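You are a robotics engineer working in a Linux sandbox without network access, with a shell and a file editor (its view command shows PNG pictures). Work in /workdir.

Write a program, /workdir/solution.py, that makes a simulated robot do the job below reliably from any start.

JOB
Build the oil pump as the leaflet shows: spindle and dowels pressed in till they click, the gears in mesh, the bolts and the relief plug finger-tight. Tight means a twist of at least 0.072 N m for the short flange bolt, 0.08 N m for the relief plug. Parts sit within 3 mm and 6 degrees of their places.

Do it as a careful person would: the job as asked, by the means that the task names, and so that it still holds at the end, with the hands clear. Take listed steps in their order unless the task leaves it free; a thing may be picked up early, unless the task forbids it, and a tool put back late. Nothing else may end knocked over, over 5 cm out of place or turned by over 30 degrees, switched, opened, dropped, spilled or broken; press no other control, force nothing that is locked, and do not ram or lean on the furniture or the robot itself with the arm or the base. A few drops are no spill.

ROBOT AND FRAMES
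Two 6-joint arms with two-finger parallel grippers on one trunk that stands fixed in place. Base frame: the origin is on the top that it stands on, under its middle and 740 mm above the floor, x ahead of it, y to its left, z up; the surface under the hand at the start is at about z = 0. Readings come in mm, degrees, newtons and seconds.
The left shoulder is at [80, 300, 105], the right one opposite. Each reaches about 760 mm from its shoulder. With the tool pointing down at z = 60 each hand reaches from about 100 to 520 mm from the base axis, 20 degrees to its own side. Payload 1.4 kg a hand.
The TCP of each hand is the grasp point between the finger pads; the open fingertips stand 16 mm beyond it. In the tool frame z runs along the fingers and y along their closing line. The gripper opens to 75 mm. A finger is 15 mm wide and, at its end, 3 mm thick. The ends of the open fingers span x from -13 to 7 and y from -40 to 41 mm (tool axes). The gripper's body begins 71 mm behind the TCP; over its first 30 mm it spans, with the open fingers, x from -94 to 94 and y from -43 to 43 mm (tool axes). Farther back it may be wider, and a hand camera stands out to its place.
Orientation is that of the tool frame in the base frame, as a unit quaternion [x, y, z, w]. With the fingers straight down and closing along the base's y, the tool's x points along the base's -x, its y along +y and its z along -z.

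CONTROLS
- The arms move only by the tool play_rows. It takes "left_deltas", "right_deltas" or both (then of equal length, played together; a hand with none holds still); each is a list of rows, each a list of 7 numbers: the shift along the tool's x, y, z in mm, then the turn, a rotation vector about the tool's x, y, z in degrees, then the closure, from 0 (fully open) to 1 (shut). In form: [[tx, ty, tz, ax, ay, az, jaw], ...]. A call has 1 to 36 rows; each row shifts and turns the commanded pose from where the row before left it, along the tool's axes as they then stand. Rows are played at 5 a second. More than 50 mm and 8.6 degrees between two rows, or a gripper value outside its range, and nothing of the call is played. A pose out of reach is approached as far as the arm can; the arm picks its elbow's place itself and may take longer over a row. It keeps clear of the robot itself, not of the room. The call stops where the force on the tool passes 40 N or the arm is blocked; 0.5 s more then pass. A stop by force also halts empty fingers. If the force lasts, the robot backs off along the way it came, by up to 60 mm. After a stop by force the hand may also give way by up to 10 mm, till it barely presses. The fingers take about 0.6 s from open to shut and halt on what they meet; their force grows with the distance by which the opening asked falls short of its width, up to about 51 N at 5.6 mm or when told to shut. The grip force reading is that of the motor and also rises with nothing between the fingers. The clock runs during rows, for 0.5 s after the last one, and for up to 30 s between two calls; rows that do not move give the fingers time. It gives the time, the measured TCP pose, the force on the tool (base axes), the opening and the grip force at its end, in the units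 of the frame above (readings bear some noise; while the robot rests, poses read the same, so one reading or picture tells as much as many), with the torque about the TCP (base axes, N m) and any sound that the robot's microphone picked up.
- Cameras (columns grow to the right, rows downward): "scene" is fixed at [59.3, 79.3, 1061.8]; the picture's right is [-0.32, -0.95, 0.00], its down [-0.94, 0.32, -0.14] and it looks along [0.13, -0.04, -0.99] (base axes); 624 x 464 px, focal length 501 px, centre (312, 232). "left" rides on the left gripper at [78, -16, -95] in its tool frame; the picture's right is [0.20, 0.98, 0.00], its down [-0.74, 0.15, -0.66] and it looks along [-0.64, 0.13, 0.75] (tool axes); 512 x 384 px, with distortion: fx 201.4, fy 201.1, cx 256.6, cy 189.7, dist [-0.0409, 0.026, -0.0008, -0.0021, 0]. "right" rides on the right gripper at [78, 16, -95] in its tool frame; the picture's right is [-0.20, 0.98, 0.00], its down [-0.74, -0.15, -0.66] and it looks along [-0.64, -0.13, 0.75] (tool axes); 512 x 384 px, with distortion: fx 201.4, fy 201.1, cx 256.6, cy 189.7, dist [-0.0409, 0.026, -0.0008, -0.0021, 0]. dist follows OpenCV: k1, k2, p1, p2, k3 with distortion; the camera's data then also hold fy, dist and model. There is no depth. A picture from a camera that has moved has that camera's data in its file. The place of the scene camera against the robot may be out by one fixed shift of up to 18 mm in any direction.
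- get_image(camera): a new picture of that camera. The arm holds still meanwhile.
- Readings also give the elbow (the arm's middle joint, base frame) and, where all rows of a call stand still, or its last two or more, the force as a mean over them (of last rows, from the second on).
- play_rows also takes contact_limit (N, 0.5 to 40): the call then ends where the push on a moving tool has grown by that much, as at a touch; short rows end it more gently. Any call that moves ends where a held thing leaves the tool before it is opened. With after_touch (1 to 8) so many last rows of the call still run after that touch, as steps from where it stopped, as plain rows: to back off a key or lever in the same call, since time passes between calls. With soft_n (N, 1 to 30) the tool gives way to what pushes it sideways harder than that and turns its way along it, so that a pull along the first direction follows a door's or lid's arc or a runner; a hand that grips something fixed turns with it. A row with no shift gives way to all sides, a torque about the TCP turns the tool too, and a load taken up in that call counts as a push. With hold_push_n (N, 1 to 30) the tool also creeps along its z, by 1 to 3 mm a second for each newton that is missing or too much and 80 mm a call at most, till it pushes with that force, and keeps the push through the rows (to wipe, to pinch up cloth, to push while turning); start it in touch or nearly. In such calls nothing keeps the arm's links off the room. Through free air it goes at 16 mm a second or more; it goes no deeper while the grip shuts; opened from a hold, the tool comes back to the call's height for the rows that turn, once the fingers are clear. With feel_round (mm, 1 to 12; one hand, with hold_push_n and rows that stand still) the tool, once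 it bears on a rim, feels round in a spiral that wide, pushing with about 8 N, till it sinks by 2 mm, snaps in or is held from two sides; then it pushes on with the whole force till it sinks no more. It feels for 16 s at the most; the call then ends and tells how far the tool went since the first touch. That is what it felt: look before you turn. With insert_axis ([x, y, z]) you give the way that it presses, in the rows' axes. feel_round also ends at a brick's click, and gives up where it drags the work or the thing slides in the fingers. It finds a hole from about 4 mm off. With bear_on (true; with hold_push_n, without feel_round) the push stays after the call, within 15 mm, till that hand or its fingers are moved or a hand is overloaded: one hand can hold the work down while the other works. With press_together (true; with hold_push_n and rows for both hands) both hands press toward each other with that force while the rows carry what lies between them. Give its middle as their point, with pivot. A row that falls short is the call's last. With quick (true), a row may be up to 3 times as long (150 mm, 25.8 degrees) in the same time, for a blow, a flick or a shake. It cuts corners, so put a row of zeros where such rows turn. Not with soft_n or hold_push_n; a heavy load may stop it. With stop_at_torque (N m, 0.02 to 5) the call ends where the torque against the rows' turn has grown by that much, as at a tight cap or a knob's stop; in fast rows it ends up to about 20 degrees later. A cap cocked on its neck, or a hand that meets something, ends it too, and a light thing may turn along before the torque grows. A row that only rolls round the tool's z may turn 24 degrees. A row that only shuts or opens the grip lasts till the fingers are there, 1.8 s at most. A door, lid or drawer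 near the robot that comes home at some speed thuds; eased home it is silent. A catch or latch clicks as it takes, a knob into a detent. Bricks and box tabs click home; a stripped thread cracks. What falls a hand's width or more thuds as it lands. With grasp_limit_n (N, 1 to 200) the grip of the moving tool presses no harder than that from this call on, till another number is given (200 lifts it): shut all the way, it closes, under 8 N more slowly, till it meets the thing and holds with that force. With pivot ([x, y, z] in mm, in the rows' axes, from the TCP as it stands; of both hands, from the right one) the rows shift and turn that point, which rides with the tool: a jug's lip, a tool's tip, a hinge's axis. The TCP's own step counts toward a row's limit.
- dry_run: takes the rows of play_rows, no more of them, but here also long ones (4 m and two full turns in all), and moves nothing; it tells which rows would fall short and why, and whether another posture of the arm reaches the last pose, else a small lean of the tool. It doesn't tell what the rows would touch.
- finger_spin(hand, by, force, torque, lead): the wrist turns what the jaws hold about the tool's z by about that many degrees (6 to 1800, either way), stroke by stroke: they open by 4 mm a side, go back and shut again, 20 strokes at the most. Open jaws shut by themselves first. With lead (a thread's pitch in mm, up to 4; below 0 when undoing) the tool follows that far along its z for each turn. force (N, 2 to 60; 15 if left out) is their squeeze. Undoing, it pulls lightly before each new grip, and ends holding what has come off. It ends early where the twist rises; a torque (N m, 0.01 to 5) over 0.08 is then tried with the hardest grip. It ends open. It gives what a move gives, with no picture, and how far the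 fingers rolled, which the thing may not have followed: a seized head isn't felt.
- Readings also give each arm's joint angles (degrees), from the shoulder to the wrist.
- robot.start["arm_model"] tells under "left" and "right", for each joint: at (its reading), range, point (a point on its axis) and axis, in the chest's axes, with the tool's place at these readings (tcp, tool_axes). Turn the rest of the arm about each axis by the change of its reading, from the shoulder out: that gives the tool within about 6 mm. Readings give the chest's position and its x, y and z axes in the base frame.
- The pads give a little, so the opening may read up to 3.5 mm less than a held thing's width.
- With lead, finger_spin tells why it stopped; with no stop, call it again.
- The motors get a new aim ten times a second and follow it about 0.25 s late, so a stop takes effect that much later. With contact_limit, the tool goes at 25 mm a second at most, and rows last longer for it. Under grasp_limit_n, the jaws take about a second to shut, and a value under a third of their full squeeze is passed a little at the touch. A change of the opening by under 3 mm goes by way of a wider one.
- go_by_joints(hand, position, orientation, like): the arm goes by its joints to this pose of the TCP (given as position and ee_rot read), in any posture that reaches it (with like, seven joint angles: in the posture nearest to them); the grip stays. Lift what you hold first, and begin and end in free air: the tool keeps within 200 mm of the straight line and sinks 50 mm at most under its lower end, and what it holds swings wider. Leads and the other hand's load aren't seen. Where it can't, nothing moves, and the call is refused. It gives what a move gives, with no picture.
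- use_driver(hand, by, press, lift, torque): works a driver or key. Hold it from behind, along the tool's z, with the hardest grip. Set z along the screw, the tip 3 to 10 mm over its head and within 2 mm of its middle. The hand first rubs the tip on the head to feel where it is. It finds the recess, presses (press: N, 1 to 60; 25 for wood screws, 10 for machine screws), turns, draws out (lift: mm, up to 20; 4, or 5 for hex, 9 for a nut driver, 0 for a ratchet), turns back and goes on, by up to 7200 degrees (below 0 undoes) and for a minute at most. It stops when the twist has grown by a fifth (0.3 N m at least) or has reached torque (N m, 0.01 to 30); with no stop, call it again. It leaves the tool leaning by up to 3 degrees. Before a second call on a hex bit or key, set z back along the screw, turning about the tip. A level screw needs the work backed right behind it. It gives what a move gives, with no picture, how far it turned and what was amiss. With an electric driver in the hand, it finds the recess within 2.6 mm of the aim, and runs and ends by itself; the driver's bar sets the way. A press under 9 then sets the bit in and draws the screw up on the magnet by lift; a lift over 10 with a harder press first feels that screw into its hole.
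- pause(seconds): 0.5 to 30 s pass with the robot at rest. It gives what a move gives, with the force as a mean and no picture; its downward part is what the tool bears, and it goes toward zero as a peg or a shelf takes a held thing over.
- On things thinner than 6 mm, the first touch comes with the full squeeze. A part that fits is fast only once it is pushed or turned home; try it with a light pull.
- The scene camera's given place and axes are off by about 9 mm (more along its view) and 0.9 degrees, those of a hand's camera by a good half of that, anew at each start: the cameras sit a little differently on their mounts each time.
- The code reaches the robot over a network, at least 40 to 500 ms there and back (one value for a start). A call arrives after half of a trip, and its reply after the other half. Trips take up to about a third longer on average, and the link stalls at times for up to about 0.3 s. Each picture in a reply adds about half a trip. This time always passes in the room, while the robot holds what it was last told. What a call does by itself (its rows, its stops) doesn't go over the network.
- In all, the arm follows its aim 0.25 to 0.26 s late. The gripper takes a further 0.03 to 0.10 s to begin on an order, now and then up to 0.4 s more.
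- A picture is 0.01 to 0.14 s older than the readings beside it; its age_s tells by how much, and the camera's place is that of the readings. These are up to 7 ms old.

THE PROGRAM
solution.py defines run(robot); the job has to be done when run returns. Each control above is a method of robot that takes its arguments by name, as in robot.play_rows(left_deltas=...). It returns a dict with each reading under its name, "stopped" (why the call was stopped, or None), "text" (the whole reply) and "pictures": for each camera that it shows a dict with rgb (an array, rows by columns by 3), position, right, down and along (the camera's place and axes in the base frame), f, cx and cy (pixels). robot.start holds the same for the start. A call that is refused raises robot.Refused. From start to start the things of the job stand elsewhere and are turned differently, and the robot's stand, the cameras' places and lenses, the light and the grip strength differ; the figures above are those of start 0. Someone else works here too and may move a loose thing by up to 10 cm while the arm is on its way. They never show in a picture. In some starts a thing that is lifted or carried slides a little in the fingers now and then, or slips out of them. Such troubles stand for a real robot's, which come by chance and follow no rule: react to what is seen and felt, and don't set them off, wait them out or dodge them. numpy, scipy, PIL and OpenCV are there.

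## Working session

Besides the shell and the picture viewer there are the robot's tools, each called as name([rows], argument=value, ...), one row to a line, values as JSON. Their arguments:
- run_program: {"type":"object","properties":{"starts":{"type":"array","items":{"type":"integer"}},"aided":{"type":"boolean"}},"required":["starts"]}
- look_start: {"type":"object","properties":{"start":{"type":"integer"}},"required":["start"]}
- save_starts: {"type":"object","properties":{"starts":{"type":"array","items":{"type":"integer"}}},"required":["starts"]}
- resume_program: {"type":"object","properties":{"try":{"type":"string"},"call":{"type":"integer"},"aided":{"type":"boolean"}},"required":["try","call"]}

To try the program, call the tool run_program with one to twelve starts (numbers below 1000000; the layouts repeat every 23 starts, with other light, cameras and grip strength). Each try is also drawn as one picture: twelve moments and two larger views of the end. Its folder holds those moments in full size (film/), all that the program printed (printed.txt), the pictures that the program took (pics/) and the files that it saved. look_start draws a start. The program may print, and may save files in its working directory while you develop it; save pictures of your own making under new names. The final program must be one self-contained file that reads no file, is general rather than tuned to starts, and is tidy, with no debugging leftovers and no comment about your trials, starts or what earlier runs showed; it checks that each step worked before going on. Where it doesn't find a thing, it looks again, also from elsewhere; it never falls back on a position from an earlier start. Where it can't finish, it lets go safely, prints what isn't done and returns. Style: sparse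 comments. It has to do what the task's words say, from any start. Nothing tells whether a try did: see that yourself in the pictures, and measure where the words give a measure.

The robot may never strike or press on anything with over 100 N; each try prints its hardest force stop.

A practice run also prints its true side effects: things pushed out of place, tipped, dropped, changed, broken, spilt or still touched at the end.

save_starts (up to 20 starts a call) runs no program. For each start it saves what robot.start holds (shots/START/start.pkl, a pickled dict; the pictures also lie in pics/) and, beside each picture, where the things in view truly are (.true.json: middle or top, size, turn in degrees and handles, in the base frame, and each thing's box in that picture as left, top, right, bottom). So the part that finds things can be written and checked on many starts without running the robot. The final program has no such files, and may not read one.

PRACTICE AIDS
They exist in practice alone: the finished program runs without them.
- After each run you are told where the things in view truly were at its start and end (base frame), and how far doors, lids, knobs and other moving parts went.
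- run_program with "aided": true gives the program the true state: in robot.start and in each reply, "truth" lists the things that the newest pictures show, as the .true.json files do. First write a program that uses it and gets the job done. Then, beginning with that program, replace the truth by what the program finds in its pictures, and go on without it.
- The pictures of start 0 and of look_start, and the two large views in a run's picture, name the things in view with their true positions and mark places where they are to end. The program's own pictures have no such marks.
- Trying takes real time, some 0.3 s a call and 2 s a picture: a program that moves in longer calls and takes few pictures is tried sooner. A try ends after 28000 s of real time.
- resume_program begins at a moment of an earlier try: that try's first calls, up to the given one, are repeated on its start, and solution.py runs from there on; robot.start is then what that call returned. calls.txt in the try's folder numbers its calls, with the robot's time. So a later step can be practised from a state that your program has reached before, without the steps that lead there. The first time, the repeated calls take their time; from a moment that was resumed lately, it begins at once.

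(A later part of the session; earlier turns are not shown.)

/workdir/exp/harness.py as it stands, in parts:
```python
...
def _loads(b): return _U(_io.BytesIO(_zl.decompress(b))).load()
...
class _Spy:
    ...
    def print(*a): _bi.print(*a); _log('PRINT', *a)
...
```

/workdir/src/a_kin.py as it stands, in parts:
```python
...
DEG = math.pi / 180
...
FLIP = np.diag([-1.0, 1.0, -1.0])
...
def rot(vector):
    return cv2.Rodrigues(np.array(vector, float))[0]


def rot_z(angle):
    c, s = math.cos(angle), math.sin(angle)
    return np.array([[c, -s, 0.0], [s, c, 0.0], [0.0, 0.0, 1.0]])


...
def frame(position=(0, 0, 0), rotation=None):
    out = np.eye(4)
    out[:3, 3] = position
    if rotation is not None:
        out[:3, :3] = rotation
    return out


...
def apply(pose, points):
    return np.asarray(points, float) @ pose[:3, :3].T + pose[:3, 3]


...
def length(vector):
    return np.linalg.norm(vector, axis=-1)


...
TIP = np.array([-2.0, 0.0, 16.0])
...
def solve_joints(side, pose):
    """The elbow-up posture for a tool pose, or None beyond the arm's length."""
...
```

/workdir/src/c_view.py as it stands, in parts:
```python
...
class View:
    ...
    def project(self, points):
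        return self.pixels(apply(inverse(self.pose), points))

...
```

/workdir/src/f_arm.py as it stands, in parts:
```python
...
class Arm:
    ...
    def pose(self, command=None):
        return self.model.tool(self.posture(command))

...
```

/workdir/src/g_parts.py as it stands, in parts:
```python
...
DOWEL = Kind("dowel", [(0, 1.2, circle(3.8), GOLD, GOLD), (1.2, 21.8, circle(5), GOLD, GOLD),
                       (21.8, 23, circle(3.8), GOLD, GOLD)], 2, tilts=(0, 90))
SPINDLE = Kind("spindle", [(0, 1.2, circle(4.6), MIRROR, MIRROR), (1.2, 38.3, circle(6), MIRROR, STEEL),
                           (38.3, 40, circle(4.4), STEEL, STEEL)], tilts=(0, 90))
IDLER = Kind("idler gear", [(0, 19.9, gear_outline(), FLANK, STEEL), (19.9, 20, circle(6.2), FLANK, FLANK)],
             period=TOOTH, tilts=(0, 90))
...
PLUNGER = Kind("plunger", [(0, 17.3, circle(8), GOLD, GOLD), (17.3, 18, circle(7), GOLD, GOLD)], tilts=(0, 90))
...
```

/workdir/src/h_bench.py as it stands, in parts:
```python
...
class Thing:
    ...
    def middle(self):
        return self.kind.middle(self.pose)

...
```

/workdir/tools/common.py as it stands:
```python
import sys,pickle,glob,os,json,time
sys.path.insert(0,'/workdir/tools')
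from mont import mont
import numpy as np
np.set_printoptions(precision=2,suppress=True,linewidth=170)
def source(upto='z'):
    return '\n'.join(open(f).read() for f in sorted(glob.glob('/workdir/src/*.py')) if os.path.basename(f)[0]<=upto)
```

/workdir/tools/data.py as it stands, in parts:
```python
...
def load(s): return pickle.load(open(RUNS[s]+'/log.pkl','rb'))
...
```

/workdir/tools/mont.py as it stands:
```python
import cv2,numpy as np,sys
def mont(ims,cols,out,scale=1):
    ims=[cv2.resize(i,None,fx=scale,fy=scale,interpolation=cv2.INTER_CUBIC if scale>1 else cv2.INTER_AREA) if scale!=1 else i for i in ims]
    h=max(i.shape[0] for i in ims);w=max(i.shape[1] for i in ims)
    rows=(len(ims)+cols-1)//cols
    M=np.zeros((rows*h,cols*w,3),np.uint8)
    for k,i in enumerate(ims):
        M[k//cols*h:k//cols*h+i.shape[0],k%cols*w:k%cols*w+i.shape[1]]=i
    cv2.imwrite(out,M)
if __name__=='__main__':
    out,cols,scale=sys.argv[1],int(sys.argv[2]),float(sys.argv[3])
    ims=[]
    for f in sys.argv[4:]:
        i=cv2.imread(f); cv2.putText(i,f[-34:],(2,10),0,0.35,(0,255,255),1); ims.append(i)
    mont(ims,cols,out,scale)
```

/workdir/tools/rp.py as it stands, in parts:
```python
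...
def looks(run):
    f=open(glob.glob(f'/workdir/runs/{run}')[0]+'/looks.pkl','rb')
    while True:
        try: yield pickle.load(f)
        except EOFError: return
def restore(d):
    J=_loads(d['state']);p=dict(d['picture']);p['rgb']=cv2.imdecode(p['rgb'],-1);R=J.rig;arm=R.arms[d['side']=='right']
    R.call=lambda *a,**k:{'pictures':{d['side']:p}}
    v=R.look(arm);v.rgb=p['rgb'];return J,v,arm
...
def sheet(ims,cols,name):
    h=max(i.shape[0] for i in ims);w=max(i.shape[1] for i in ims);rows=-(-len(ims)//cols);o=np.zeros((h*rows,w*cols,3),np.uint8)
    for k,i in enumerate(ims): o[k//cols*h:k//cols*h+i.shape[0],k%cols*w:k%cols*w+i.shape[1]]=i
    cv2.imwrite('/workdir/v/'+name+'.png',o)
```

```bash
cd /workdir && cat exp/harness.py && cat tools/mkh && cat tools/rp.py && cat tools/lk.py && cat tools/ed.py && ls tools runs | head -120
```

```text
# ================= practice harness (never part of the final program)
import pickle as _pk, io as _io, time as _time, traceback as _tb, builtins as _bi, os as _os, zlib as _zl
np.set_printoptions(precision=2, suppress=True, linewidth=170)
_G = globals()
_KINDS = {k.name: k for k in LARGE + SMALL + (POLE, PLATE)}
class _P(_pk.Pickler):
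    def persistent_id(s, o):
        if isinstance(o, Kind): return ('k', o.name)
        if isinstance(o, type) and _G.get(o.__name__) is o and o.__module__ == Job.__module__: return ('c', o.__name__)
        if isinstance(o, (_Spy, View)): return ('n', 0)
class _U(_pk.Unpickler):
    def persistent_load(s, p): return _KINDS[p[1]] if p[0] == 'k' else _G[p[1]] if p[0] == 'c' else None
def _dumps(o):
    f = _io.BytesIO(); _P(f).dump(o); return _zl.compress(f.getvalue(), 1)
def _loads(b): return _U(_io.BytesIO(_zl.decompress(b))).load()
_SHORT = {'oil pump body': 'body', 'pump cover': 'cover', 'idler gear': 'idler', 'drive gear': 'drive', 'relief plunger': 'plunger', 'idler spindle': 'spindle', 'dowel': 'dowel', 'short flange bolt': 'bolt', 'relief plug': 'plug'}
class _Spy:
    def __init__(s, robot, n):
        s.robot, s.start, s.Refused, s.n, s.seen, s.truth = robot, robot.start, robot.Refused, n, {}, robot.start.get('truth')
        s.note(robot.start)
    def note(s, r):
        out = []
        for t in r.get('truth') or []:
            key = (t['name'], *t['centre'], t.get('yaw'), t.get('tilt'))
            if key not in s.seen:
                s.seen[key] = 1
                out.append('%s(%d,%d z%d..%d y%d t%d)' % (_SHORT.get(t['name'], t['name']), *t['centre'][:2], *t.get('foot_top_z', (0, 0)), t.get('yaw') or 0, t.get('tilt') or 0))
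        s.truth = r.get('truth') or s.truth
        return ' '.join(out)
    def __getattr__(s, name):
        def call(**kw):
            r = getattr(s.robot, name)(**kw); s.n += 1
            if name == 'get_image':
                _log('  %d PIC %s' % (s.n, kw['camera']), s.note(r)); s.picture = r
            elif name == 'dry_run':
                if 'every row' not in r['text']: _log('  %d DRY' % s.n, r['text'][:170])
            else:
                k = 'left' if 'left_deltas' in kw else 'right'
                extra = [l for l in r['text'].split('\n') if not l.startswith(('left_', 'right_', 'time', 'chest', 'left joints', 'right joints', 'truth'))]
                arm = _JOB.rig.arms[k == 'right']; old = _JOB.rig.readings; _JOB.rig.readings = {**old, **r}
                tip, want = apply(arm.pose(), TIP), apply(arm.pose(arm.command), TIP); yaw = heading(arm.pose()) / DEG; _JOB.rig.readings = old
                _log('  %d %.0fs %s%d%s tip %.1f %.1f %.1f y%.0f miss %.1f %.1f %.1f F %.0f %.0f %.0f M%.2f w%.1f/%.0f' % (
                    s.n, r['time_s'], k[0].upper(), len(kw[k + '_deltas']), ''.join(o[0] for o in kw if 'deltas' not in o), *tip, yaw, *(tip - want),
                    *r[k + '_wrist_force'], r[k + '_wrist_torque'][2], r[k + '_gripper_width'], r[k + '_gripper_force']), *(['##', r['stopped'], extra] if extra or r['stopped'] else []), s.note(r))
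            return r
        return call
def _log(*a): _bi.print(*a, file=_OUT, flush=True)
def _brief(o):
    if isinstance(o, np.ndarray) and o.shape == (4, 4): return '<%.1f %.1f %.1f y%.1f t%.1f>' % (*o[:3, 3], heading(o) / DEG, math.acos(min(1, abs(o[2, 2]))) / DEG)
    if isinstance(o, Load): return 'hold(%.1f %.1f %.1f s%.1f y%.1f)' % (*o.hold[:3, 3], slant(o.hold) / DEG, heading(o.hold) / DEG)
    if isinstance(o, (Step, Thing)): return o.kind.name + (_brief(o.pose) if isinstance(o, Thing) else '')
    if isinstance(o, (Kind,)): return o.name
    if isinstance(o, Arm): return o.side
    if isinstance(o, View): return _brief(o.load) if o.load else ''
    if isinstance(o, (tuple, list)): return '[' + ' '.join(map(_brief, o[:6])) + ']'
    if isinstance(o, (float, np.floating)): return '%.2f' % o
    return str(o) if isinstance(o, (int, bool, np.bool_, str, type(None))) else ''
def _trace(c, *names):
    def wrap_(n, o):
        def g(self, *a, **k):
            t, args = _time.process_time(), ' '.join(map(_brief, a))
            if n in ('fit', 'screw', 'set_down', 'pick_up', 'finish', 'confirm'): _log('>', n, args)
            try: r = o(self, *a, **k)
            except Trouble as e:
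                _log('!', n, args, 'TROUBLE', e); raise
            if n not in ('fit', 'screw', 'finish', 'confirm'): _log(' .', n, args, '->', _brief(r), '(%.1fs)' % (_time.process_time() - t))
            return r
        return g
    for n in names: setattr(c, n, wrap_(n, getattr(c, n)))
def _state():
    rig = _JOB.rig; old = rig.readings; rig.readings = {k: v for k, v in old.items() if k != 'pictures'}
    b = _dumps(_JOB); rig.readings = old; return b
_run = run
def run(robot):
    global _OUT, _JOB, print
    _OUT = open('out.txt', 'w'); looks = open('looks.pkl', 'wb')
    def print(*a): _bi.print(*a); _log('PRINT', *a)
    resume = _G.get('RESUME')
    spy = _Spy(robot, int(resume.split('_')[-1]) if resume else 0)
    _trace(Job, 'fit', 'screw', 'set_down', 'pick_up', 'choose_grasp', 'finish', 'confirm')
    _trace(Bench, *[n for n in ('locate', 'measure_load', 'read_idler', 'shows_fitted', 'take_in', 'find_again') if hasattr(Bench, n)])
    _trace(Descent, 'wiggle', 'slide_in', 'press_in'); _trace(Screwing, 'run_down', 'tighten')
    init, insist, look, bearings = Job.__init__, Job.insist, Rig.look, Rig.get_bearings
    def init_(self, r):
        global _JOB
        init(self, r); _JOB = self
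        if resume:
            self.__dict__.update(_loads(open(resume, 'rb').read()).__dict__)
            self.rig.robot, self.rig.readings = r, {**self.rig.readings, **r.start}
    def insist_(self, step, action, *a, **k):
        if getattr(action, '__name__', '') == 'g':
            if self.done >= _G.get('UPTO', 99): raise Trouble('practice ends here')
            open('state_%d_%d' % (self.done, spy.n), 'wb').write(_state()); _log('=== STEP', self.done, step.kind.name, 'call', spy.n)
        return insist(self, step, action, *a, **k)
    def look_(self, arm):
        v = look(self, arm); p = dict(spy.picture['pictures'][arm.side]); p['rgb'] = cv2.imencode('.png', np.asarray(p['rgb'], np.uint8))[1]
        _pk.dump(dict(n=spy.n, side=arm.side, picture=p, truth=spy.picture.get('truth'), state=_state()), looks); looks.flush(); return v
    def bearings_(self):
        if not resume: bearings(self)
        _log('THINGS', ' '.join(_brief(t) for t in self.bench.things), 'MISSING', [k.name for k in SMALL + LARGE if self.bench.missing(k)])
    Job.__init__, Job.insist, Rig.look, Rig.get_bearings = init_, insist_, look_, bearings_
    try: _run(spy)
    except Exception: _log('CRASH', _tb.format_exc()); _bi.print('CRASH', _tb.format_exc()[-300:])
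cat /workdir/src/*.py /workdir/exp/harness.py > /workdir/solution.py
for a in "$@"; do echo "$a" >> /workdir/solution.py; done
python3 -c "exec(open('/workdir/solution.py').read())"
from common import *
exec(source()+open('/workdir/exp/harness.py').read())
def looks(run):
    f=open(glob.glob(f'/workdir/runs/{run}')[0]+'/looks.pkl','rb')
    while True:
        try: yield pickle.load(f)
        except EOFError: return
def restore(d):
    J=_loads(d['state']);p=dict(d['picture']);p['rgb']=cv2.imdecode(p['rgb'],-1);R=J.rig;arm=R.arms[d['side']=='right']
    R.call=lambda *a,**k:{'pictures':{d['side']:p}}
    v=R.look(arm);v.rgb=p['rgb'];return J,v,arm
def overlay(v,items,z=2):
    im=cv2.resize(np.ascontiguousarray(v.rgb[...,::-1]),None,fx=z,fy=z,interpolation=cv2.INTER_CUBIC)
    m=cv2.resize(v.free,None,fx=z,fy=z);im[cv2.morphologyEx(m,cv2.MORPH_GRADIENT,np.ones((2,2)))>0]=(255,0,255)
    for pts,c in items:
        for x,y in pts: cv2.circle(im,(int((x+.5)*z),int((y+.5)*z)),1,c,-1)
    return im
def sheet(ims,cols,name):
    h=max(i.shape[0] for i in ims);w=max(i.shape[1] for i in ims);rows=-(-len(ims)//cols);o=np.zeros((h*rows,w*cols,3),np.uint8)
    for k,i in enumerate(ims): o[k//cols*h:k//cols*h+i.shape[0],k%cols*w:k%cols*w+i.shape[1]]=i
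    cv2.imwrite('/workdir/v/'+name+'.png',o)
# lk.py run cols scale n1 n2 ... : the pictures of those calls, with the known things drawn in
import sys
exec(open('/workdir/tools/rp.py').read())
run,cols,z=sys.argv[1],int(sys.argv[2]),float(sys.argv[3]);want=list(map(int,sys.argv[4:]));ims=[]
for d in looks(run):
    if d['n'] in want:
        J,v,arm=restore(d);items=[]
        for k,p in J.bench.contents():
            c=apply(inverse(v.pose)@p,k.corners if k in SMALL else k.edges.points[::3])
            if (c[:,2]>20).all(): items.append((v.pixels(c)[::(7 if k in SMALL else 1)],(0,255,255)))
        im=overlay(v,items,z);cv2.putText(im,str(d['n']),(5,20),0,.7,(0,0,255),2);ims.append(im)
    if d['n']>=max(want): break
sheet(ims,cols,'lk')
import glob
def sub(letter,old,new):
    p=glob.glob('/workdir/src/%s_*.py'%letter)[0] if len(letter)==1 else letter;s=open(p).read();assert s.count(old)==1,(letter,s.count(old),old);open(p,'w').write(s.replace(old,new))
def swap(letter,start,end,new):
    p=glob.glob('/workdir/src/%s_*.py'%letter)[0] if len(letter)==1 else letter;s=open(p).read();assert s.count(start)==1,(letter,s.count(start),start);i=s.index(start);j=s.index(end,i+1) if end else len(s);open(p,'w').write(s[:i]+new+s[j:])
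runs:
002_start1
006_start0
007_start0
008_start0
009_start0
009_start10
009_start18
009_start5
010_start0
011_start0
012_start0
013_start0
014_start0
015_start0
016_start0
017_start0
018_start0
019_start23
019_start24
019_start25
019_start26
019_start27
019_start28
019_start29
019_start30
019_start31
019_start32
019_start33
019_start34
020_start35
020_start36
020_start37
020_start38
020_start39
020_start40
020_start41
020_start42
020_start43
020_start44
020_start45
021_start0
021_start1
021_start2
021_start6
022_start0
022_start15
022_start6
023_start15
024_start10
024_start11
024_start14
024_start15
024_start16
024_start3
024_start4
024_start5
024_start6
024_start7
024_start8
024_start9

tools:
a1.py
a10.py
a10b.py
a11.py
a2.py
a3.py
a3b.py
a4.py
a5.py
a6.py
a7.py
a8.py
a9.py
common.py
data.py
ed.py
err.py
err2.py
fing.py
fits.py
fr.py
geo.py
lay.py
lk.py
mk
mkh
mont.py
par
prep.py
rp.py
show.py
sm.py
sub.py
surv.py
t1.py
t2.py
t3.py
t4.py
t5.py
tab.py
v1.py
v2.py
v3.py
v4.py
```

```bash
cd /workdir && cat tools/t5.py && cat tools/par && cat tools/common.py && cat tools/t4.py
```

```text
from data import *
exec(source())
mode=sys.argv[2] if len(sys.argv)>2 else ''
class Fake:
    class Refused(Exception): pass
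    def __init__(s,st):
        s.start=st;s.r={k:v for k,v in st.items() if k!='pictures'};s.t=0
        s.P={k:frame(st[k+'_position'],Rotation.from_quat(st[k+'_ee_rot']).as_matrix()) for k in SIDES};s.w=0;s.gap=(99,)
    def dry_run(s,**kw): assert len(list(kw.values())[0])<=36; return {'text':'','stopped':None}
    def play_rows(s,**kw):
        k='left' if 'left_deltas' in kw else 'right';rows=kw[k+'_deltas'];assert len(rows)<=36
        for r in rows:
            assert length(np.array(r[:3]))<=50 and length(np.array(r[3:6]))<=(25.8 if kw.get('quick') else 8.6) and 0<=r[6]<=1
            s.P[k]=s.P[k]@frame(r[:3],rot(np.array(r[3:6])*DEG));q=solve_joints(k,s.P[k])
            if q is None or joint_margin(q)<-1.9*DEG: print('  OUT OF REACH',q/DEG if q is not None else None)
        s.t+=0.2*len(rows)+0.8;w=75*(1-rows[-1][6])
        s.r.update({k+'_position':s.P[k][:3,3],k+'_ee_rot':Rotation.from_matrix(s.P[k][:3,:3]).as_quat(),k+'_gripper_width':max(w,s.w),k+'_gripper_force':20*(w<s.w),k+'_wrist_torque':[0,0,.16],'text':'','stopped':None})
        if 'stop_at_torque' in kw: s.r['stopped']='torque grew'
        return dict(s.r)
W={DOWEL:8.4,SPINDLE:10.4,IDLER:36.8,DRIVE:11.2,BOLT:12,PLUNGER:14.4,PLUG:18,COVER:57.6}
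Bench.locate=lambda s,v,t:t.pose;Bench.measure_load=lambda s,v:v.load;Bench.read_idler=lambda s,v:True;Bench.shows_fitted=lambda s,v,k:True
Descent.slide_in=lambda s,d,sp:s.arm.line(s.at(d));Descent.press_in=lambda s,e:s.arm.line(s.at(e-11));Descent.touch_down=lambda s:s.arm.line(s.at(0))
def wrapm(c,n,f):
    o=getattr(c,n)
    def g(*a,**k): r=o(*a,**k);f(r,*a);return r
    setattr(c,n,g)
wrapm(Job,'pick_up',lambda r,j,st:out.append('%s%s%d'%(st.kind.name[:3],r.side[0].upper(),round(slant(r.load.hold)/DEG))))
wrapm(Job,'set_down',lambda r,j,a,st:out.append('>(%d,%d)'%tuple(j.bench.things[-1].middle()[:2])))
wrapm(Job,'fit',lambda r,j,st,at:out.append('=%d%s;'%(r[1].cost,'/%d'%round(r[1].swing/DEG) if r[1].swing else '')))
wrapm(Job,'choose_grasp',lambda r,j,st,th:(setattr(F,'w',W[st.kind]),r[0].cost>12 and out.append('c%d'%r[0].cost)))
for s in eval(sys.argv[1]):
    st,vs=raw_views(s,globals());F=Fake(st);J=Job(F);R=J.rig;B=pickle.load(open(f'/tmp/B2_{s}.pkl','rb'));B.last_seen={};out=[];t0=time.time()
    for th in B.things+B.fixtures: th.kind=[k for k in LARGE+SMALL+(POLE,PLATE) if k.name==th.kind.name][0]
    if s==32: B.things.append(Thing(SPINDLE,frame([120,375,0])))
    rng=np.random.default_rng(s)
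    if mode=='lying':
        for th in B.things:
            if th.kind in SMALL and rng.random()<0.5: th.spot.pose=th.kind.resting(th.middle()*[1,1,0],rng.uniform(0,6.3),rng.choice(th.kind.tilts[1:])*DEG);out.append('[%s%d]'%(th.kind.name[:3],round(th.tilt()/DEG)))
    J.bench=R.bench=B
    for a in R.arms: a.model=B.models[a.side];R.last_view[a.side]=[v for v in vs if v.camera==a.side][0]
    def look(a): v=copy.copy(R.last_view[a.side]);v.load=a.load;return v
    R.look=look
    def gb():
        for a in R.arms: out.append('s%d'%len(R.survey(a)))
    R.get_bearings=gb;R.pictures_for=lambda k:[]
    try: J.build()
    except Trouble as e: out.append('FAILED %s'%e)
    J.finish();print(s,'L%d'%(s%23),' '.join(out),'sim %.0f cpu %.0f'%(F.t,time.time()-t0),flush=True)
export OMP_NUM_THREADS=1 OPENBLAS_NUM_THREADS=1; cd /workdir/tools
python $1 "list($2)[::2]" $3 > /tmp/o0 2>&1 & python $1 "list($2)[1::2]" $3 > /tmp/o1 2>&1; wait; cat /tmp/o0 /tmp/o1
import sys,pickle,glob,os,json,time
sys.path.insert(0,'/workdir/tools')
from mont import mont
import numpy as np
np.set_printoptions(precision=2,suppress=True,linewidth=170)
def source(upto='z'):
    return '\n'.join(open(f).read() for f in sorted(glob.glob('/workdir/src/*.py')) if os.path.basename(f)[0]<=upto)
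from data import *
exec(source('h'))
K=kinds(globals())
for s in eval(sys.argv[1]):
    st,vs=raw_views(s,globals());t0=time.time();sv=vs[:16]
    if not os.path.exists(f'/tmp/B0_{s}.pkl'):
        B=Bench({k:ArmModel(k) for k in SIDES})
        for k in SIDES: B.models[k].mount=PREP[s]['mount'][k]
        sc=View('scene',st['pictures']['scene']);B.find_leaflet(sc);B.walls=find_walls(sc);B.take_in(sv)
        pickle.dump(B,open(f'/tmp/B0_{s}.pkl','wb'))
    B=pickle.load(open(f'/tmp/B0_{s}.pkl','rb'));B.mat=None;t1=time.time()
    for th in B.things+B.fixtures: th.kind=[k for k in LARGE+(POLE,PLATE) if k.name==th.kind.name][0]
    found=B.find_small(sv);t2=time.time();pickle.dump(B,open(f'/tmp/B1_{s}.pkl','wb'));n0=len(B.sightings);B.sight_small(sv);t3=time.time()
    pickle.dump(B,open(f'/tmp/B2_{s}.pkl','wb'))
    truth=list(st['truth'])
    for v in sv:
        for t in v.truth:
            if not any(u['name']==t['name'] and length(np.subtract(u['centre'],t['centre']))<4 for u in truth): truth.append(t)
    Gg=gauge(globals(),B,truth);L=[t for t in truth if t['name']=='leaflet'][0];D=inverse(Gg@frame([*L['centre'][:2],0],rot_z(L['yaw']*DEG))@frame([0,-96.5,0]))@B.leaflet
    errs=[];miss=[]
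    for t in truth:
        k=K.get(KIND.get(t['name']))
        if k:
            e=[(length(th.middle()-apply(Gg,t['centre'])),abs(th.tilt()/DEG-t['tilt'])) for th in B.all(k)]
            if e and min(e)[0]<6 and min(e)[1]<10: errs.append(min(e)[0])
            else: miss.append((t['name'],t['centre']))
    print(s,'n',n0,len(B.sightings),'leaf',D[:2,3].round(),'%.1f'%(heading(D)/DEG),'fix',np.ravel([(inverse(Gg)@f.pose)[:2,3] for f in B.fixtures]).round().astype(int),'err %.1f %.1f'%(np.mean(errs),max(errs)),'minq %.2f'%min(q for q,t in found if t in B.things),'rej',len(found)-11,[(round(q,2).item(),t.kind.name,t.middle()[:2].round().tolist()) for q,t in found if q>.2 and min(length(t.middle()-apply(Gg,u['centre'])) for u in truth)>8],'MISS' if miss else '',miss,'t %.0f %.0f %.0f'%(t1-t0,t2-t1,t3-t2),flush=True)
```

```bash
cd /workdir/tools && python lk.py 024_start6 2 1.6 617 620 623 && grep -n -A40 "STEP 10" ../runs/024_start6/out.txt | cut -c1-220 | head -70
```

```text
666:=== STEP 10 plunger call 588
667-> fit plunger 0
668-> pick_up plunger
669- . choose_grasp plunger [plunger<413.1 50.4 0.0 y4.8 t0.0>] -> [[10.21 right <414.9 49.6 27.0 y-25.2 t0.0> <-2.0 0.0 27.0 y-30.0 t0.0>] ] (0.4s)
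670-  590 1018s R11 tip 413.0 52.3 76.9 y-25 miss -0.0 1.9 0.9 F 0 -1 -1 M0.00 w36.9/0 
671-  592 PIC right 
672- . locate  plunger<413.1 50.4 0.0 y4.8 t0.0> -> <413.4 49.6 0.0 y11.4 t0.0> (0.1s)
673- . choose_grasp plunger [plunger<413.4 49.6 0.0 y11.4 t0.0>] -> [[10.59 right <415.1 48.5 27.0 y-33.6 t0.0> <-2.0 0.0 27.0 y-45.0 t0.0>] ] (0.4s)
674-  594 1020s R4 tip 413.5 50.5 72.1 y-33 miss 0.1 0.9 -3.9 F 1 0 0 M0.03 w36.9/0 
675-  596 1024s R13 tip 411.2 50.8 9.2 y-33 miss -2.2 1.2 -1.8 F 1 1 -0 M0.00 w36.9/0 
676-  597 1026s R9 tip 414.0 51.2 11.9 y-33 miss 0.6 1.6 0.9 F 1 1 0 M0.01 w36.9/0 
677-  598 1028s R9 tip 413.2 50.6 12.5 y-33 miss -0.2 1.0 1.5 F -1 0 -0 M0.02 w36.9/0 
678-  599 1029s R1 tip 413.2 50.7 12.6 y-33 miss -0.2 1.1 1.6 F 0 0 -0 M0.02 w14.3/51 plunger(419,48 z0..18 y-142 t1)
679-  600 1032s R8 tip 411.5 50.7 88.1 y-33 miss -1.8 0.1 -0.5 F 0 1 0 M0.03 w14.3/52 plunger(418,48 z74..94 y-142 t6)
680- . pick_up plunger -> right (1.0s)
681-  602 1035s R12 tip 113.9 -121.4 88.4 y4 miss -1.6 -2.0 -0.2 F -0 1 -0 M0.01 w14.3/51 plunger(120,-123 z76..95 y-104 t1)
682-  604 PIC right 
683- . locate hold(-1.2 0.0 28.6 s0.2 y-44.9) pump body<156.4 -68.2 0.0 y-110.9 t0.0> -> <155.9 -67.6 0.2 y-111.8 t0.0> (0.2s)
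684- . measure_load hold(-1.2 0.0 28.6 s0.2 y-44.9) -> hold(-1.4 -0.3 28.5 s0.0 y-44.9) (0.1s)
685-  606 1044s R30 tip 128.6 -140.9 88.9 y133 miss 1.1 -0.5 0.4 F -0 -0 -1 M-0.02 w14.3/50 plunger(132,-141 z77..95 y25 t0)
686-  608 1045s R4 tip 127.7 -141.4 72.3 y133 miss 0.2 -1.1 1.3 F 0 -0 -0 M0.01 w14.3/51 plunger(132,-142 z60..78 y25 t0)
687-  609 PIC right 
688- . locate hold(-1.4 -0.3 28.5 s0.0 y-44.9) pump body<155.9 -67.6 0.0 y-111.8 t0.0> -> <154.7 -67.4 -0.1 y-111.9 t0.0> (0.3s)
689-  610 1048s R9 tip 126.1 -141.4 64.9 y133 miss -0.2 -1.3 -0.9 F -0 0 -0 M0.01 w14.3/51 plunger(130,-142 z53..71 y25 t0)
690-  611 1051s R9 tip 125.7 -139.7 65.3 y133 miss -0.5 0.4 -0.5 F -1 -1 -1 M-0.03 w14.3/51 plunger(129,-140 z54..72 y25 t0)
691-  612 1052s R5 tip 126.6 -140.1 59.6 y133 miss 0.4 -0.1 4.3 F 0 -2 3 M-0.01 w14.3/51 plunger(131,-141 z48..66 y25 t0)
692-  613 1054s R3 tip 126.4 -140.3 50.0 y133 miss 0.2 -0.2 0.4 F -1 -0 1 M0.01 w14.3/51 plunger(131,-141 z38..56 y25 t0)
693- . slide_in 40.50 0 -> None (0.0s)
694-  614 1054s R2 tip 126.3 -140.2 50.1 y133 miss -0.1 0.1 0.0 F 1 -1 2 M0.02 w14.3/50 plunger(131,-141 z38..56 y25 t1)
695-  615 1056s R1 tip 126.9 -139.6 50.3 y133 miss 0.4 0.7 0.3 F 0 1 0 M0.03 w25.1/0 plunger(131,-141 z8..26 y25 t0)
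696-  616 1057s R5 tip 126.3 -138.7 75.6 y133 miss -0.4 0.9 -0.4 F -0 -0 -1 M0.00 w25.1/0 
697-> confirm right plunger
698-  617 PIC right 
699- . locate  pump body<154.7 -67.4 0.0 y-111.9 t0.0> -> <154.4 -67.1 -0.1 y-112.0 t0.0> (0.3s)
700- . shows_fitted  plunger -> False (0.3s)
701-  619 1060s R9 tip 102.6 -73.5 110.4 y-172 miss 0.7 0.9 1.4 F 1 -1 -0 M-0.03 w74.7/0 
702-  620 PIC right 
703- . locate  pump body<154.4 -67.1 0.0 y-112.0 t0.0> -> <154.2 -67.6 -0.0 y-111.8 t0.0> (0.3s)
704- . shows_fitted  plunger -> False (0.3s)
705-  622 1065s R17 tip 186.5 -108.6 109.9 y-52 miss -0.2 0.9 0.9 F -0 -0 -1 M-0.03 w74.7/0 
706-  623 PIC right 
```

View /workdir/v/lk.png

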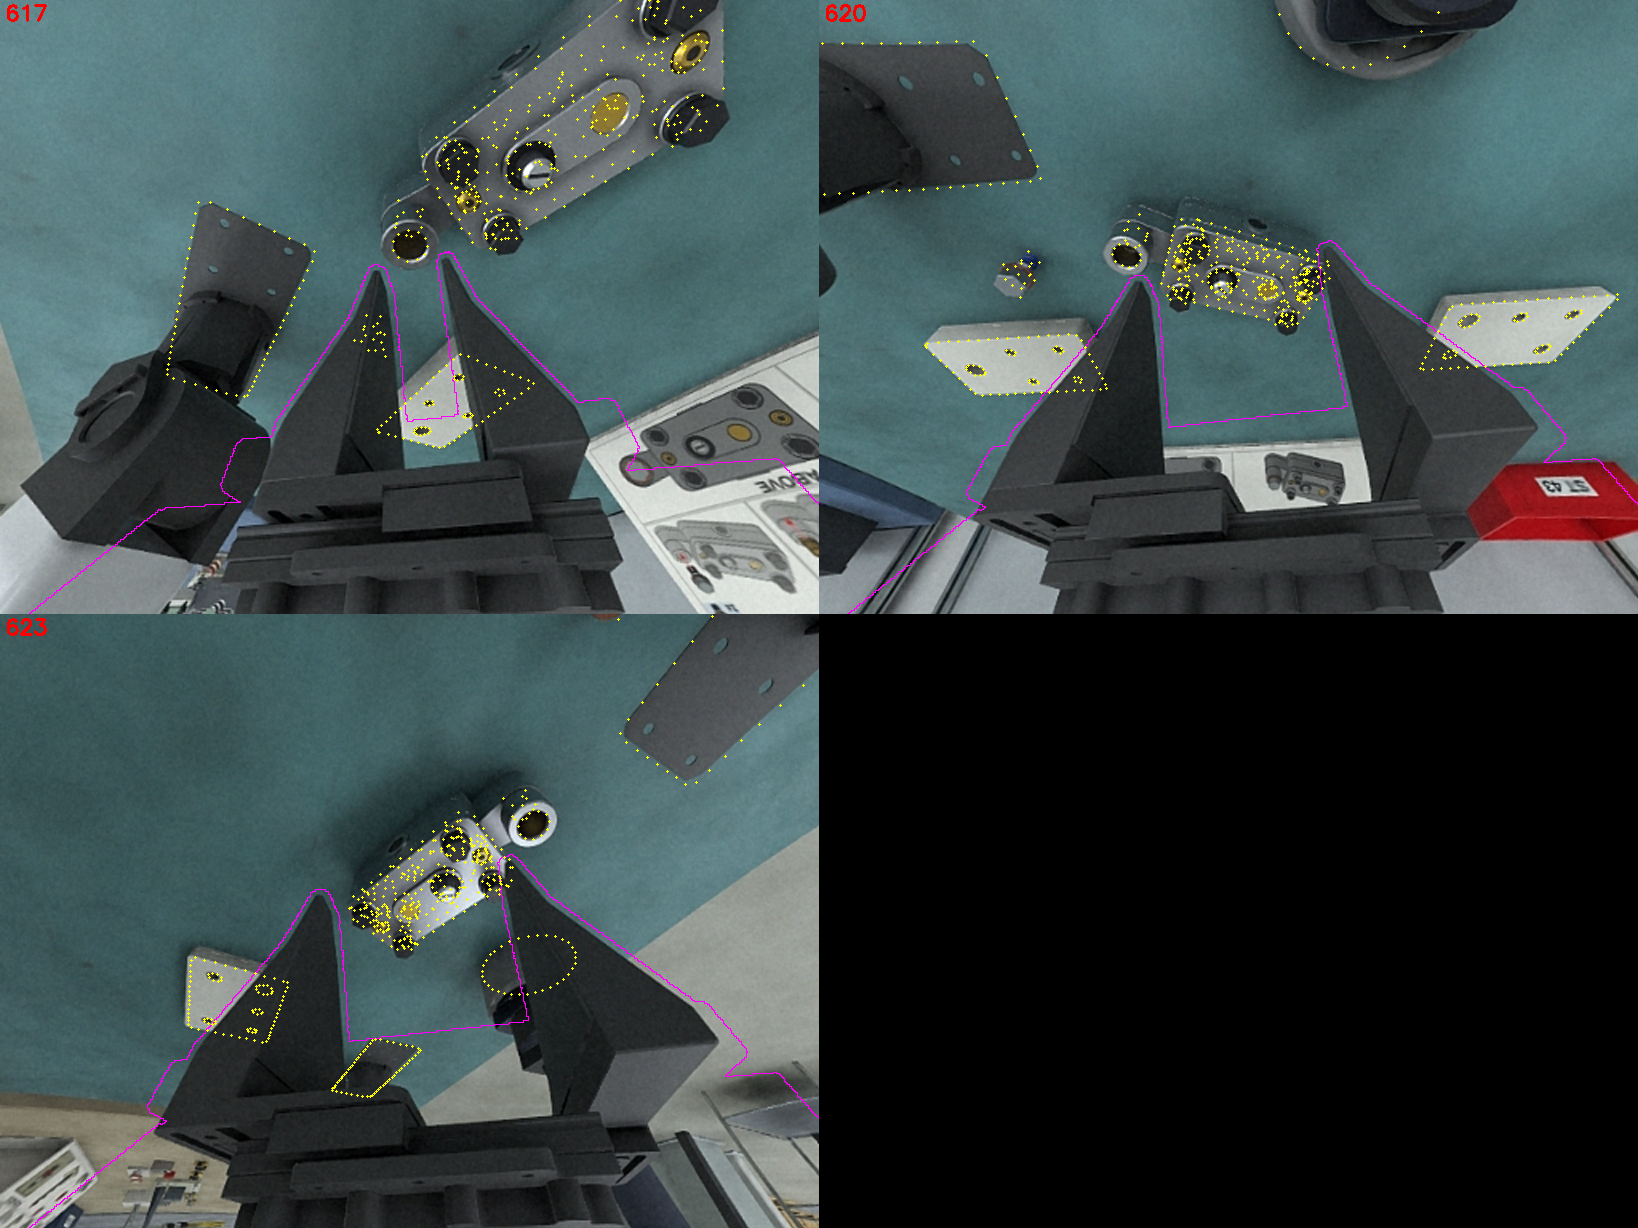

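```bash
cd /workdir/runs && for r in 021_start* 024_start*; do grep -n -B7 -A2 "left the tool" $r/out.txt | cut -c1-260 | sed "s/^/$r /" ; done | head -60
```

```text
021_start1 257- . locate  cover<381.8 -403.7 0.0 y151.3 t0.0> -> <381.8 -403.2 -0.2 y151.3 t0.0> (0.2s)
021_start1 258- . choose_grasp cover [cover<381.8 -403.2 0.0 y151.3 t0.0>] -> [[-0.11 right <380.0 -402.2 18.0 y151.3 t0.0> <-2.0 0.0 18.0 y-0.0 t0.0>] ] (0.0s)
021_start1 259-  181 411s R9 tip 382.6 -402.6 75.4 y152 miss 0.8 0.5 -0.6 F 1 -1 1 M-0.01 w75.1/0 
021_start1 260-  182 415s R14 tip 381.6 -400.8 1.3 y151 miss -0.2 2.4 -0.7 F 0 1 -0 M-0.01 w75.1/0 
021_start1 261-  183 417s R9 tip 382.4 -404.1 1.0 y151 miss 0.6 -0.9 -1.0 F 1 -0 -1 M0.03 w75.1/0 
021_start1 262-  184 420s R9 tip 381.7 -403.7 2.5 y152 miss -0.1 -0.5 0.5 F -1 -0 1 M0.02 w75.1/0 
021_start1 263-  185 421s R1 tip 382.1 -403.9 2.8 y152 miss 0.3 -0.7 0.8 F -1 -0 -1 M-0.01 w57.8/53 cover(385,-409 z0..15 y151 t0)
021_start1 264:  186 424s R8 tip 382.5 -404.5 80.5 y152 miss 0.5 -0.6 1.6 F -1 1 -0 M-0.01 w0.0/41 ## stopped in row 8 (right hand): the held thing left the tool; the commanded pose is now the measured one ['stopped in row 8 (right hand): the held thing left the tool; th
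021_start1 265-! pick_up cover TROUBLE it slipped from the fingers
021_start1 266-! fit cover 0 TROUBLE it slipped from the fingers
024_start10 511- . locate  bolt<470.1 -157.2 0.0 y45.2 t0.0> -> <470.4 -156.4 0.0 y37.0 t0.0> (0.1s)
024_start10 512- . choose_grasp bolt [bolt<470.4 -156.4 0.0 y37.0 t0.0>] -> [[30.88 right <469.2 -154.8 45.3 y127.0 t0.0> <-2.0 0.0 45.3 y90.0 t0.0>] ] (0.2s)
024_start10 513-  471 800s R3 tip 468.5 -153.1 75.8 y127 miss -1.9 3.4 -0.2 F -1 1 0 M0.01 w36.1/0 
024_start10 514-  473 803s R12 tip 468.5 -154.5 27.4 y127 miss -1.9 1.9 -1.9 F -2 -0 -1 M-0.01 w36.1/0 
024_start10 515-  474 805s R9 tip 469.4 -154.9 25.9 y127 miss -1.0 1.5 -3.4 F 0 -0 -0 M-0.01 w36.1/0 
024_start10 516-  475 808s R9 tip 469.7 -155.2 28.9 y127 miss -0.8 1.2 -0.4 F 0 0 -0 M-0.02 w36.1/0 
024_start10 517-  476 809s R1 tip 469.6 -156.0 28.4 y127 miss -0.9 0.5 -0.9 F -3 -0 0 M-0.02 w12.2/51 bolt(463,-159 z0..36 y-80 t1)
024_start10 518:  477 811s R8 tip 470.0 -153.9 103.2 y127 miss 0.3 2.0 -1.2 F 0 -1 0 M0.00 w0.0/39 ## stopped in row 8 (right hand): the held thing left the tool; the commanded pose is now the measured one ['stopped in row 8 (right hand): the held thing left the tool; the
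024_start10 519-! pick_up bolt TROUBLE it slipped from the fingers
024_start10 520-! fit bolt 0 TROUBLE it slipped from the fingers
024_start11 176-  196 PIC left 
024_start11 177- . locate hold(-1.8 0.0 43.7 s0.1 y-75.0) pump body<329.1 178.4 0.0 y-91.5 t0.0> -> <328.8 179.0 -0.5 y-91.2 t0.0> (0.2s)
024_start11 178- . measure_load hold(-1.8 0.0 43.7 s0.1 y-75.0) -> hold(-2.2 0.0 43.3 s0.2 y-75.0) (0.1s)
024_start11 179-  198 305s L4 tip 331.1 192.0 101.3 y-96 miss 1.9 -2.4 -1.9 F 2 -1 1 M-0.01 w10.5/50 spindle(321,199 z74..114 y142 t0)
024_start11 180-  200 307s L7 tip 330.4 193.0 50.9 y-96 miss 1.1 -1.5 0.6 F -0 0 1 M0.00 w0.0/39 spindle(322,201 z9..51 y141 t6)
024_start11 181-! fit spindle 1 TROUBLE it slipped from the fingers
024_start11 182-PRINT spindle: it slipped from the fingers
024_start11 183:  201 308s L2 tip 330.0 192.1 51.0 y-96 miss -0.3 -1.0 0.1 F 1 0 1 M0.01 w0.0/38 ## stopped in row 1 (left hand): the held thing left the tool; the commanded pose is now the measured one ['stopped in row 1 (left hand): the held thing left the tool; the com
024_start11 184:PRINT spindle: stopped in row 1 (left hand): the held thing left the tool; the commanded pose is now the measured one
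024_start11 185-  202 309s L2 tip 330.1 192.2 50.9 y-96 miss 0.0 0.1 -0.1 F 0 0 1 M-0.03 w0.0/39 
024_start11 186-  203 310s L1 tip 330.1 192.2 50.9 y-96 miss 0.0 0.1 -0.1 F 0 -0 -0 M0.00 w14.1/0 spindle(322,201 z10..51 y142 t6)
```

```bash
cd /workdir/tools && cat > r1.py <<'E'
from common import *
exec(source('e'))
for z in (2,30,76):
  for yaw in (0,90,180):
    out=[]
    for lim in (88,85,79):
        row=[]
        for pitch in (0,3,6,10,20,30):
            best=0;first=None
            for r in range(60,760,2):
                P=frame((60+r,300,z),rot([0,-pitch*DEG,0])@rot_z(yaw*DEG)@FLIP)@frame(-TIP)
                q=solve_joints('left',P)
                if q is not None and q[3]<lim*DEG and q[2]>33*DEG and q[2]<172*DEG: best=r;first=first or r
            row.append('%s-%d'%(first,best))
        out.append(' '.join(row))
    print(z,yaw,' | '.join(out))
E
python r1.py; grep -n "cover" ../runs/024_start14/out.txt | cut -c1-200 | head -20
```

```text
2 0 60-462 60-476 60-488 60-506 60-552 60-600 | 60-462 60-476 60-488 60-506 60-552 60-600 | 60-452 60-472 60-488 60-506 60-552 60-600
2 90 60-502 60-516 60-530 60-548 60-594 60-640 | 60-502 60-516 60-530 60-548 60-594 60-640 | 60-492 60-512 60-530 60-548 64-594 84-640
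2 180 66-546 70-560 76-574 82-594 60-640 60-682 | 74-546 78-560 82-574 88-594 106-640 60-682 | 92-536 96-558 98-574 104-594 118-640 60-682
30 0 60-452 60-466 60-478 60-496 60-544 60-592 | 60-448 60-466 60-478 60-496 60-544 60-592 | 60-432 60-454 60-474 60-496 60-544 62-592
30 90 60-492 60-506 60-520 60-538 60-586 74-632 | 60-488 60-506 60-520 60-538 62-586 84-632 | 60-472 60-494 60-516 64-538 80-586 98-632
30 180 80-536 82-550 84-566 88-584 102-632 60-676 | 90-532 92-550 94-566 98-584 106-632 128-676 | 112-516 112-540 114-562 114-584 122-632 134-676
76 0 60-420 60-440 60-458 60-476 60-524 60-572 | 60-410 60-432 60-454 60-476 60-524 60-572 | 78-382 76-410 74-434 72-466 72-524 72-572
76 90 60-460 60-482 60-500 60-518 76-568 96-616 | 74-450 74-474 72-496 74-518 84-568 102-616 | 112-422 108-452 104-478 100-512 102-568 114-616
76 180 114-504 110-528 108-546 108-566 106-616 128-662 | 128-494 124-520 122-544 118-566 116-616 128-662 | 162-466 154-498 148-528 144-560 136-616 136-662
36:THINGS pump body<225.6 100.1 0.0 y-4.0 t0.0> cover<483.7 -53.6 0.0 y163.9 t0.0> bolt holder<277.3 -94.4 0.0 y-90.2 t0.0> idler gear<477.6 511.4 0.0 y16.0 t0.0> bolt<7.8 292.7 0.0 y-9.2 t0.0> drive 
208:=== STEP 5 cover call 197
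209:> fit cover 0
210:> pick_up cover
211: . choose_grasp cover [cover<483.6 -54.0 0.0 y163.9 t0.0>] -> [[149.21 right <493.8 -57.4 17.6 y163.6 t11.9> <14.2 0.0 15.1 y0.0 t11.8>] ] (0.5s)
215: . locate  cover<483.6 -54.0 0.0 y163.9 t0.0> -> <488.9 -51.9 -0.0 y163.9 t0.0> (0.2s)
216:! choose_grasp cover [cover<488.8 -51.9 0.0 y163.9 t0.0>] TROUBLE no hand can take it where it is
217:! pick_up cover TROUBLE no hand can take it where it is
218:! fit cover 0 TROUBLE no hand can take it where it is
219:PRINT cover: no hand can take it where it is
220:> fit cover 1
221:> pick_up cover
228: . find_again cover [  ] -> None (0.4s)
229: . choose_grasp cover [cover<483.0 -51.7 0.0 y164.0 t0.0>] -> [[159.24 right <493.2 -55.1 17.6 y163.7 t11.9> <14.2 0.0 15.1 y0.0 t11.8>] ] (0.3s)
232: . locate  cover<483.0 -51.7 0.0 y164.0 t0.0> -> <487.3 -50.4 0.2 y164.1 t0.0> (0.2s)
233:! choose_grasp cover [cover<487.3 -50.4 0.0 y164.1 t0.0>] TROUBLE no hand can take it where it is
234:! pick_up cover TROUBLE no hand can take it where it is
235:! fit cover 1 TROUBLE no hand can take it where it is
236:PRINT cover: no hand can take it where it is
237:> fit cover 2
```

```bash
cd /workdir/tools && cat data.py && python - <<'E'
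import pickle,numpy as np
L=pickle.load(open('/workdir/layouts.pkl','rb'))
for k in (L if isinstance(L,dict) else range(len(L))):
    out=[]
    for t in L[k]:
        c=np.array(t['centre'][:2]);d=min(np.hypot(*(c-(60,300))),np.hypot(*(c-(60,-300))))
        if t['name'] not in('leaflet',) and 'holder' not in t['name'] and (d>440 or d<150): out.append('%s %d'%(t['name'].split()[-1],d))
    print(k,out)
E
```

```text
from common import *
RUNS={int(p.split('start')[1]):p for p in glob.glob('/workdir/runs/019_*')+glob.glob('/workdir/runs/020_*')}
def load(s): return pickle.load(open(RUNS[s]+'/log.pkl','rb'))
PREP={**pickle.load(open('/workdir/prep0.pkl','rb')),**pickle.load(open('/workdir/prep1.pkl','rb'))}
KIND={'oil pump body':'body','pump cover':'cover','idler gear':'idler','drive gear':'drive','relief plunger':'plunger','idler spindle':'spindle','dowel':'dowel','short flange bolt':'bolt','relief plug':'plug','short bolt holder':'bolt holder','pump parts holder':'parts holder','leaflet':'leaflet'}
def views_of(s,G,only=None):
    st,log=load(s);P=PREP[s];out=[];models={}
    for k in G['SIDES']:
        m=models[k]=G['ArmModel'](k);m.mount=P['mount'][k];m.errors=P['errors'][k]
    for i,d in enumerate(log):
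        if d['side']=='scene' or (only and not only(d)): continue
        v=G['View'](d['side'],d['pictures'][d['side']],d[d['side']+'_gripper_width']);m=models[d['side']]
        G['hide_gripper'](v,m.mount);v.pose=m.camera(v.joints)[0];v.tool=m.tool(v.joints);v.tag=d['tag'];v.rgb=d['pictures'][d['side']]['rgb'];v.i=i
        v.truth=[(KIND[t['name']],P['gauge']@G['frame']([*t['centre'][:2],0],G['rot_z'](t['yaw']*G['DEG'])),t) for t in d['truth'] if t['name'] in KIND]
        out.append(v)
    return out
def kinds(G): return {k:G[k.upper()] for k in('dowel','spindle','idler','drive','bolt','plunger','plug')}
def raw_views(s,G):
    st,log=load(s);out=[]
    for i,d in enumerate(log):
        if d['side']=='scene': continue
        v=G['View'](d['side'],d['pictures'][d['side']],d[d['side']+'_gripper_width']);v.tag=d['tag'];v.rgb=d['pictures'][d['side']]['rgb'];v.i=i;v.truth=d['truth']
        v.arms={k:G['joints_from_reading'](k,d[k+'_joint angles']) for k in G['SIDES']};out.append(v)
    return st,out
def gauge(G,B,truth):
    N={'pump body':'oil pump body','cover':'pump cover','bolt holder':'short bolt holder','parts holder':'pump parts holder'};A=[];Q=[]
    for th in B.things:
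        for t in truth:
            if t['name']==N.get(th.kind.name): A.append(t['centre'][:2]);Q.append(G['apply'](th.pose,[19.5*(th.kind.name=='pump body'),0,0])[:2]);break
    A,Q=np.array(A),np.array(Q);a,b=A-A.mean(0),Q-Q.mean(0);th=np.arctan2((a[:,0]*b[:,1]-a[:,1]*b[:,0]).sum(),(a*b).sum())
    return G['frame']([*Q.mean(0),0],G['rot_z'](th))@G['frame']([*-A.mean(0),0])
0 ['bolt 440', 'bin 670']
1 ['gear 136', 'bolt 137', 'bin 585']
2 ['gear 142', 'dowel 524', 'dowel 117']
3 ['gear 111', 'plunger 116']
4 ['bolt 452', 'bin 630']
5 ['spindle 124', 'bolt 138']
6 ['plug 115', 'bin 643', 'dowel 131']
7 ['bolt 134']
8 ['bolt 145', 'plug 119']
9 ['gear 142', 'spindle 97', 'plug 463']
10 ['bolt 127']
11 ['gear 130', 'bolt 466', 'bin 644']
12 ['bolt 470', 'bolt 481', 'bin 643']
13 ['spindle 465']
14 ['gear 459', 'cover 482', 'plunger 146', 'dowel 123']
15 ['dowel 103', 'bolt 446', 'bin 711', 'dowel 78']
16 ['gear 507', 'spindle 518', 'plug 474']
17 ['gear 117']
18 ['plunger 99', 'bolt 442', 'bin 655']
19 ['bolt 93', 'bin 630', 'plunger 443', 'dowel 487']
20 []
21 ['bolt 134']
22 ['bin 585']
```

```bash
cd /workdir/tools && grep -h "spindle(" ../runs/024_start5/out.txt | grep -o "spindle([^)]*)" | uniq | tr '\n' ' ' | cut -c1-900; cat > p1.py <<'E'
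exec(open('/workdir/tools/rp.py').read())
ims=[]
for s in (3,4,5,7):
    done=set()
    for d in looks(f'024_start{s}'):
        J=_loads(d['state']);arm=J.rig.arms[d['side']=='right']
        if arm.load: continue
        for th in J.bench.things:
            if th.kind in (DOWEL,SPINDLE,PLUNGER,IDLER) and length(th.middle()[:2]-apply(arm.pose(),TIP)[:2])<12 and th.kind not in done and arm.pose()[2,3]<100:
                done.add(th.kind);J,v,arm=restore(d);c=v.project(th.middle()).astype(int)
                im=v.rgb[max(0,c[1]-32):c[1]+32,c[0]-32:c[0]+32,::-1];ims.append(cv2.resize(np.ascontiguousarray(im),None,fx=4,fy=4,interpolation=cv2.INTER_CUBIC))
sheet(ims,4,'p1')
E
python p1.py
```

```text
spindle(71,176 z-1..13 y7 t90) spindle(78,116 z71..86 y7 t89) spindle(139,-149 z85..125 y-161 t1) spindle(99,-82 z20..60 y-162 t0) spindle(101,-82 z21..61 y-162 t0) spindle(102,-81 z17..57 y-162 t0) spindle(101,-81 z10..50 y-162 t0) spindle(102,-80 z3..44 y-162 t0) spindle(101,-80 z0..40 y-162 t0) spindle(102,-80 z1..41 y-162 t1) spindle(101,-81 z0..40 y-162 t1) spindle(101,-81 z75..115 y-162 t1) spindle(164,-5 z76..116 y147 t1) spindle(236,-1 z78..118 y147 t1) spindle(236,-2 z25..65 y147 t1) spindle(238,-4 z18..58 y147 t1) spindle(238,-3 z12..52 y147 t1) spindle(238,-3 z10..51 y147 t1) spindle(238,-3 z8..48 y147 t1) spindle(238,-3 z3..43 y147 t1) spindle(238,-3 z3..43 y147 t0) spindle(238,-3 z3..43 y146 t0) spindle(238,-2 z3..43 y146 t0) spindle(237,-2 z3..43 y146 t0) spindle(237,-2 z3..43 y145 t0) spindle(237,-3 z3..43 y146 t0) spindle(237,-3 z3..43 y143 t0) spindle(238,-3 z3..43 y143 
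```

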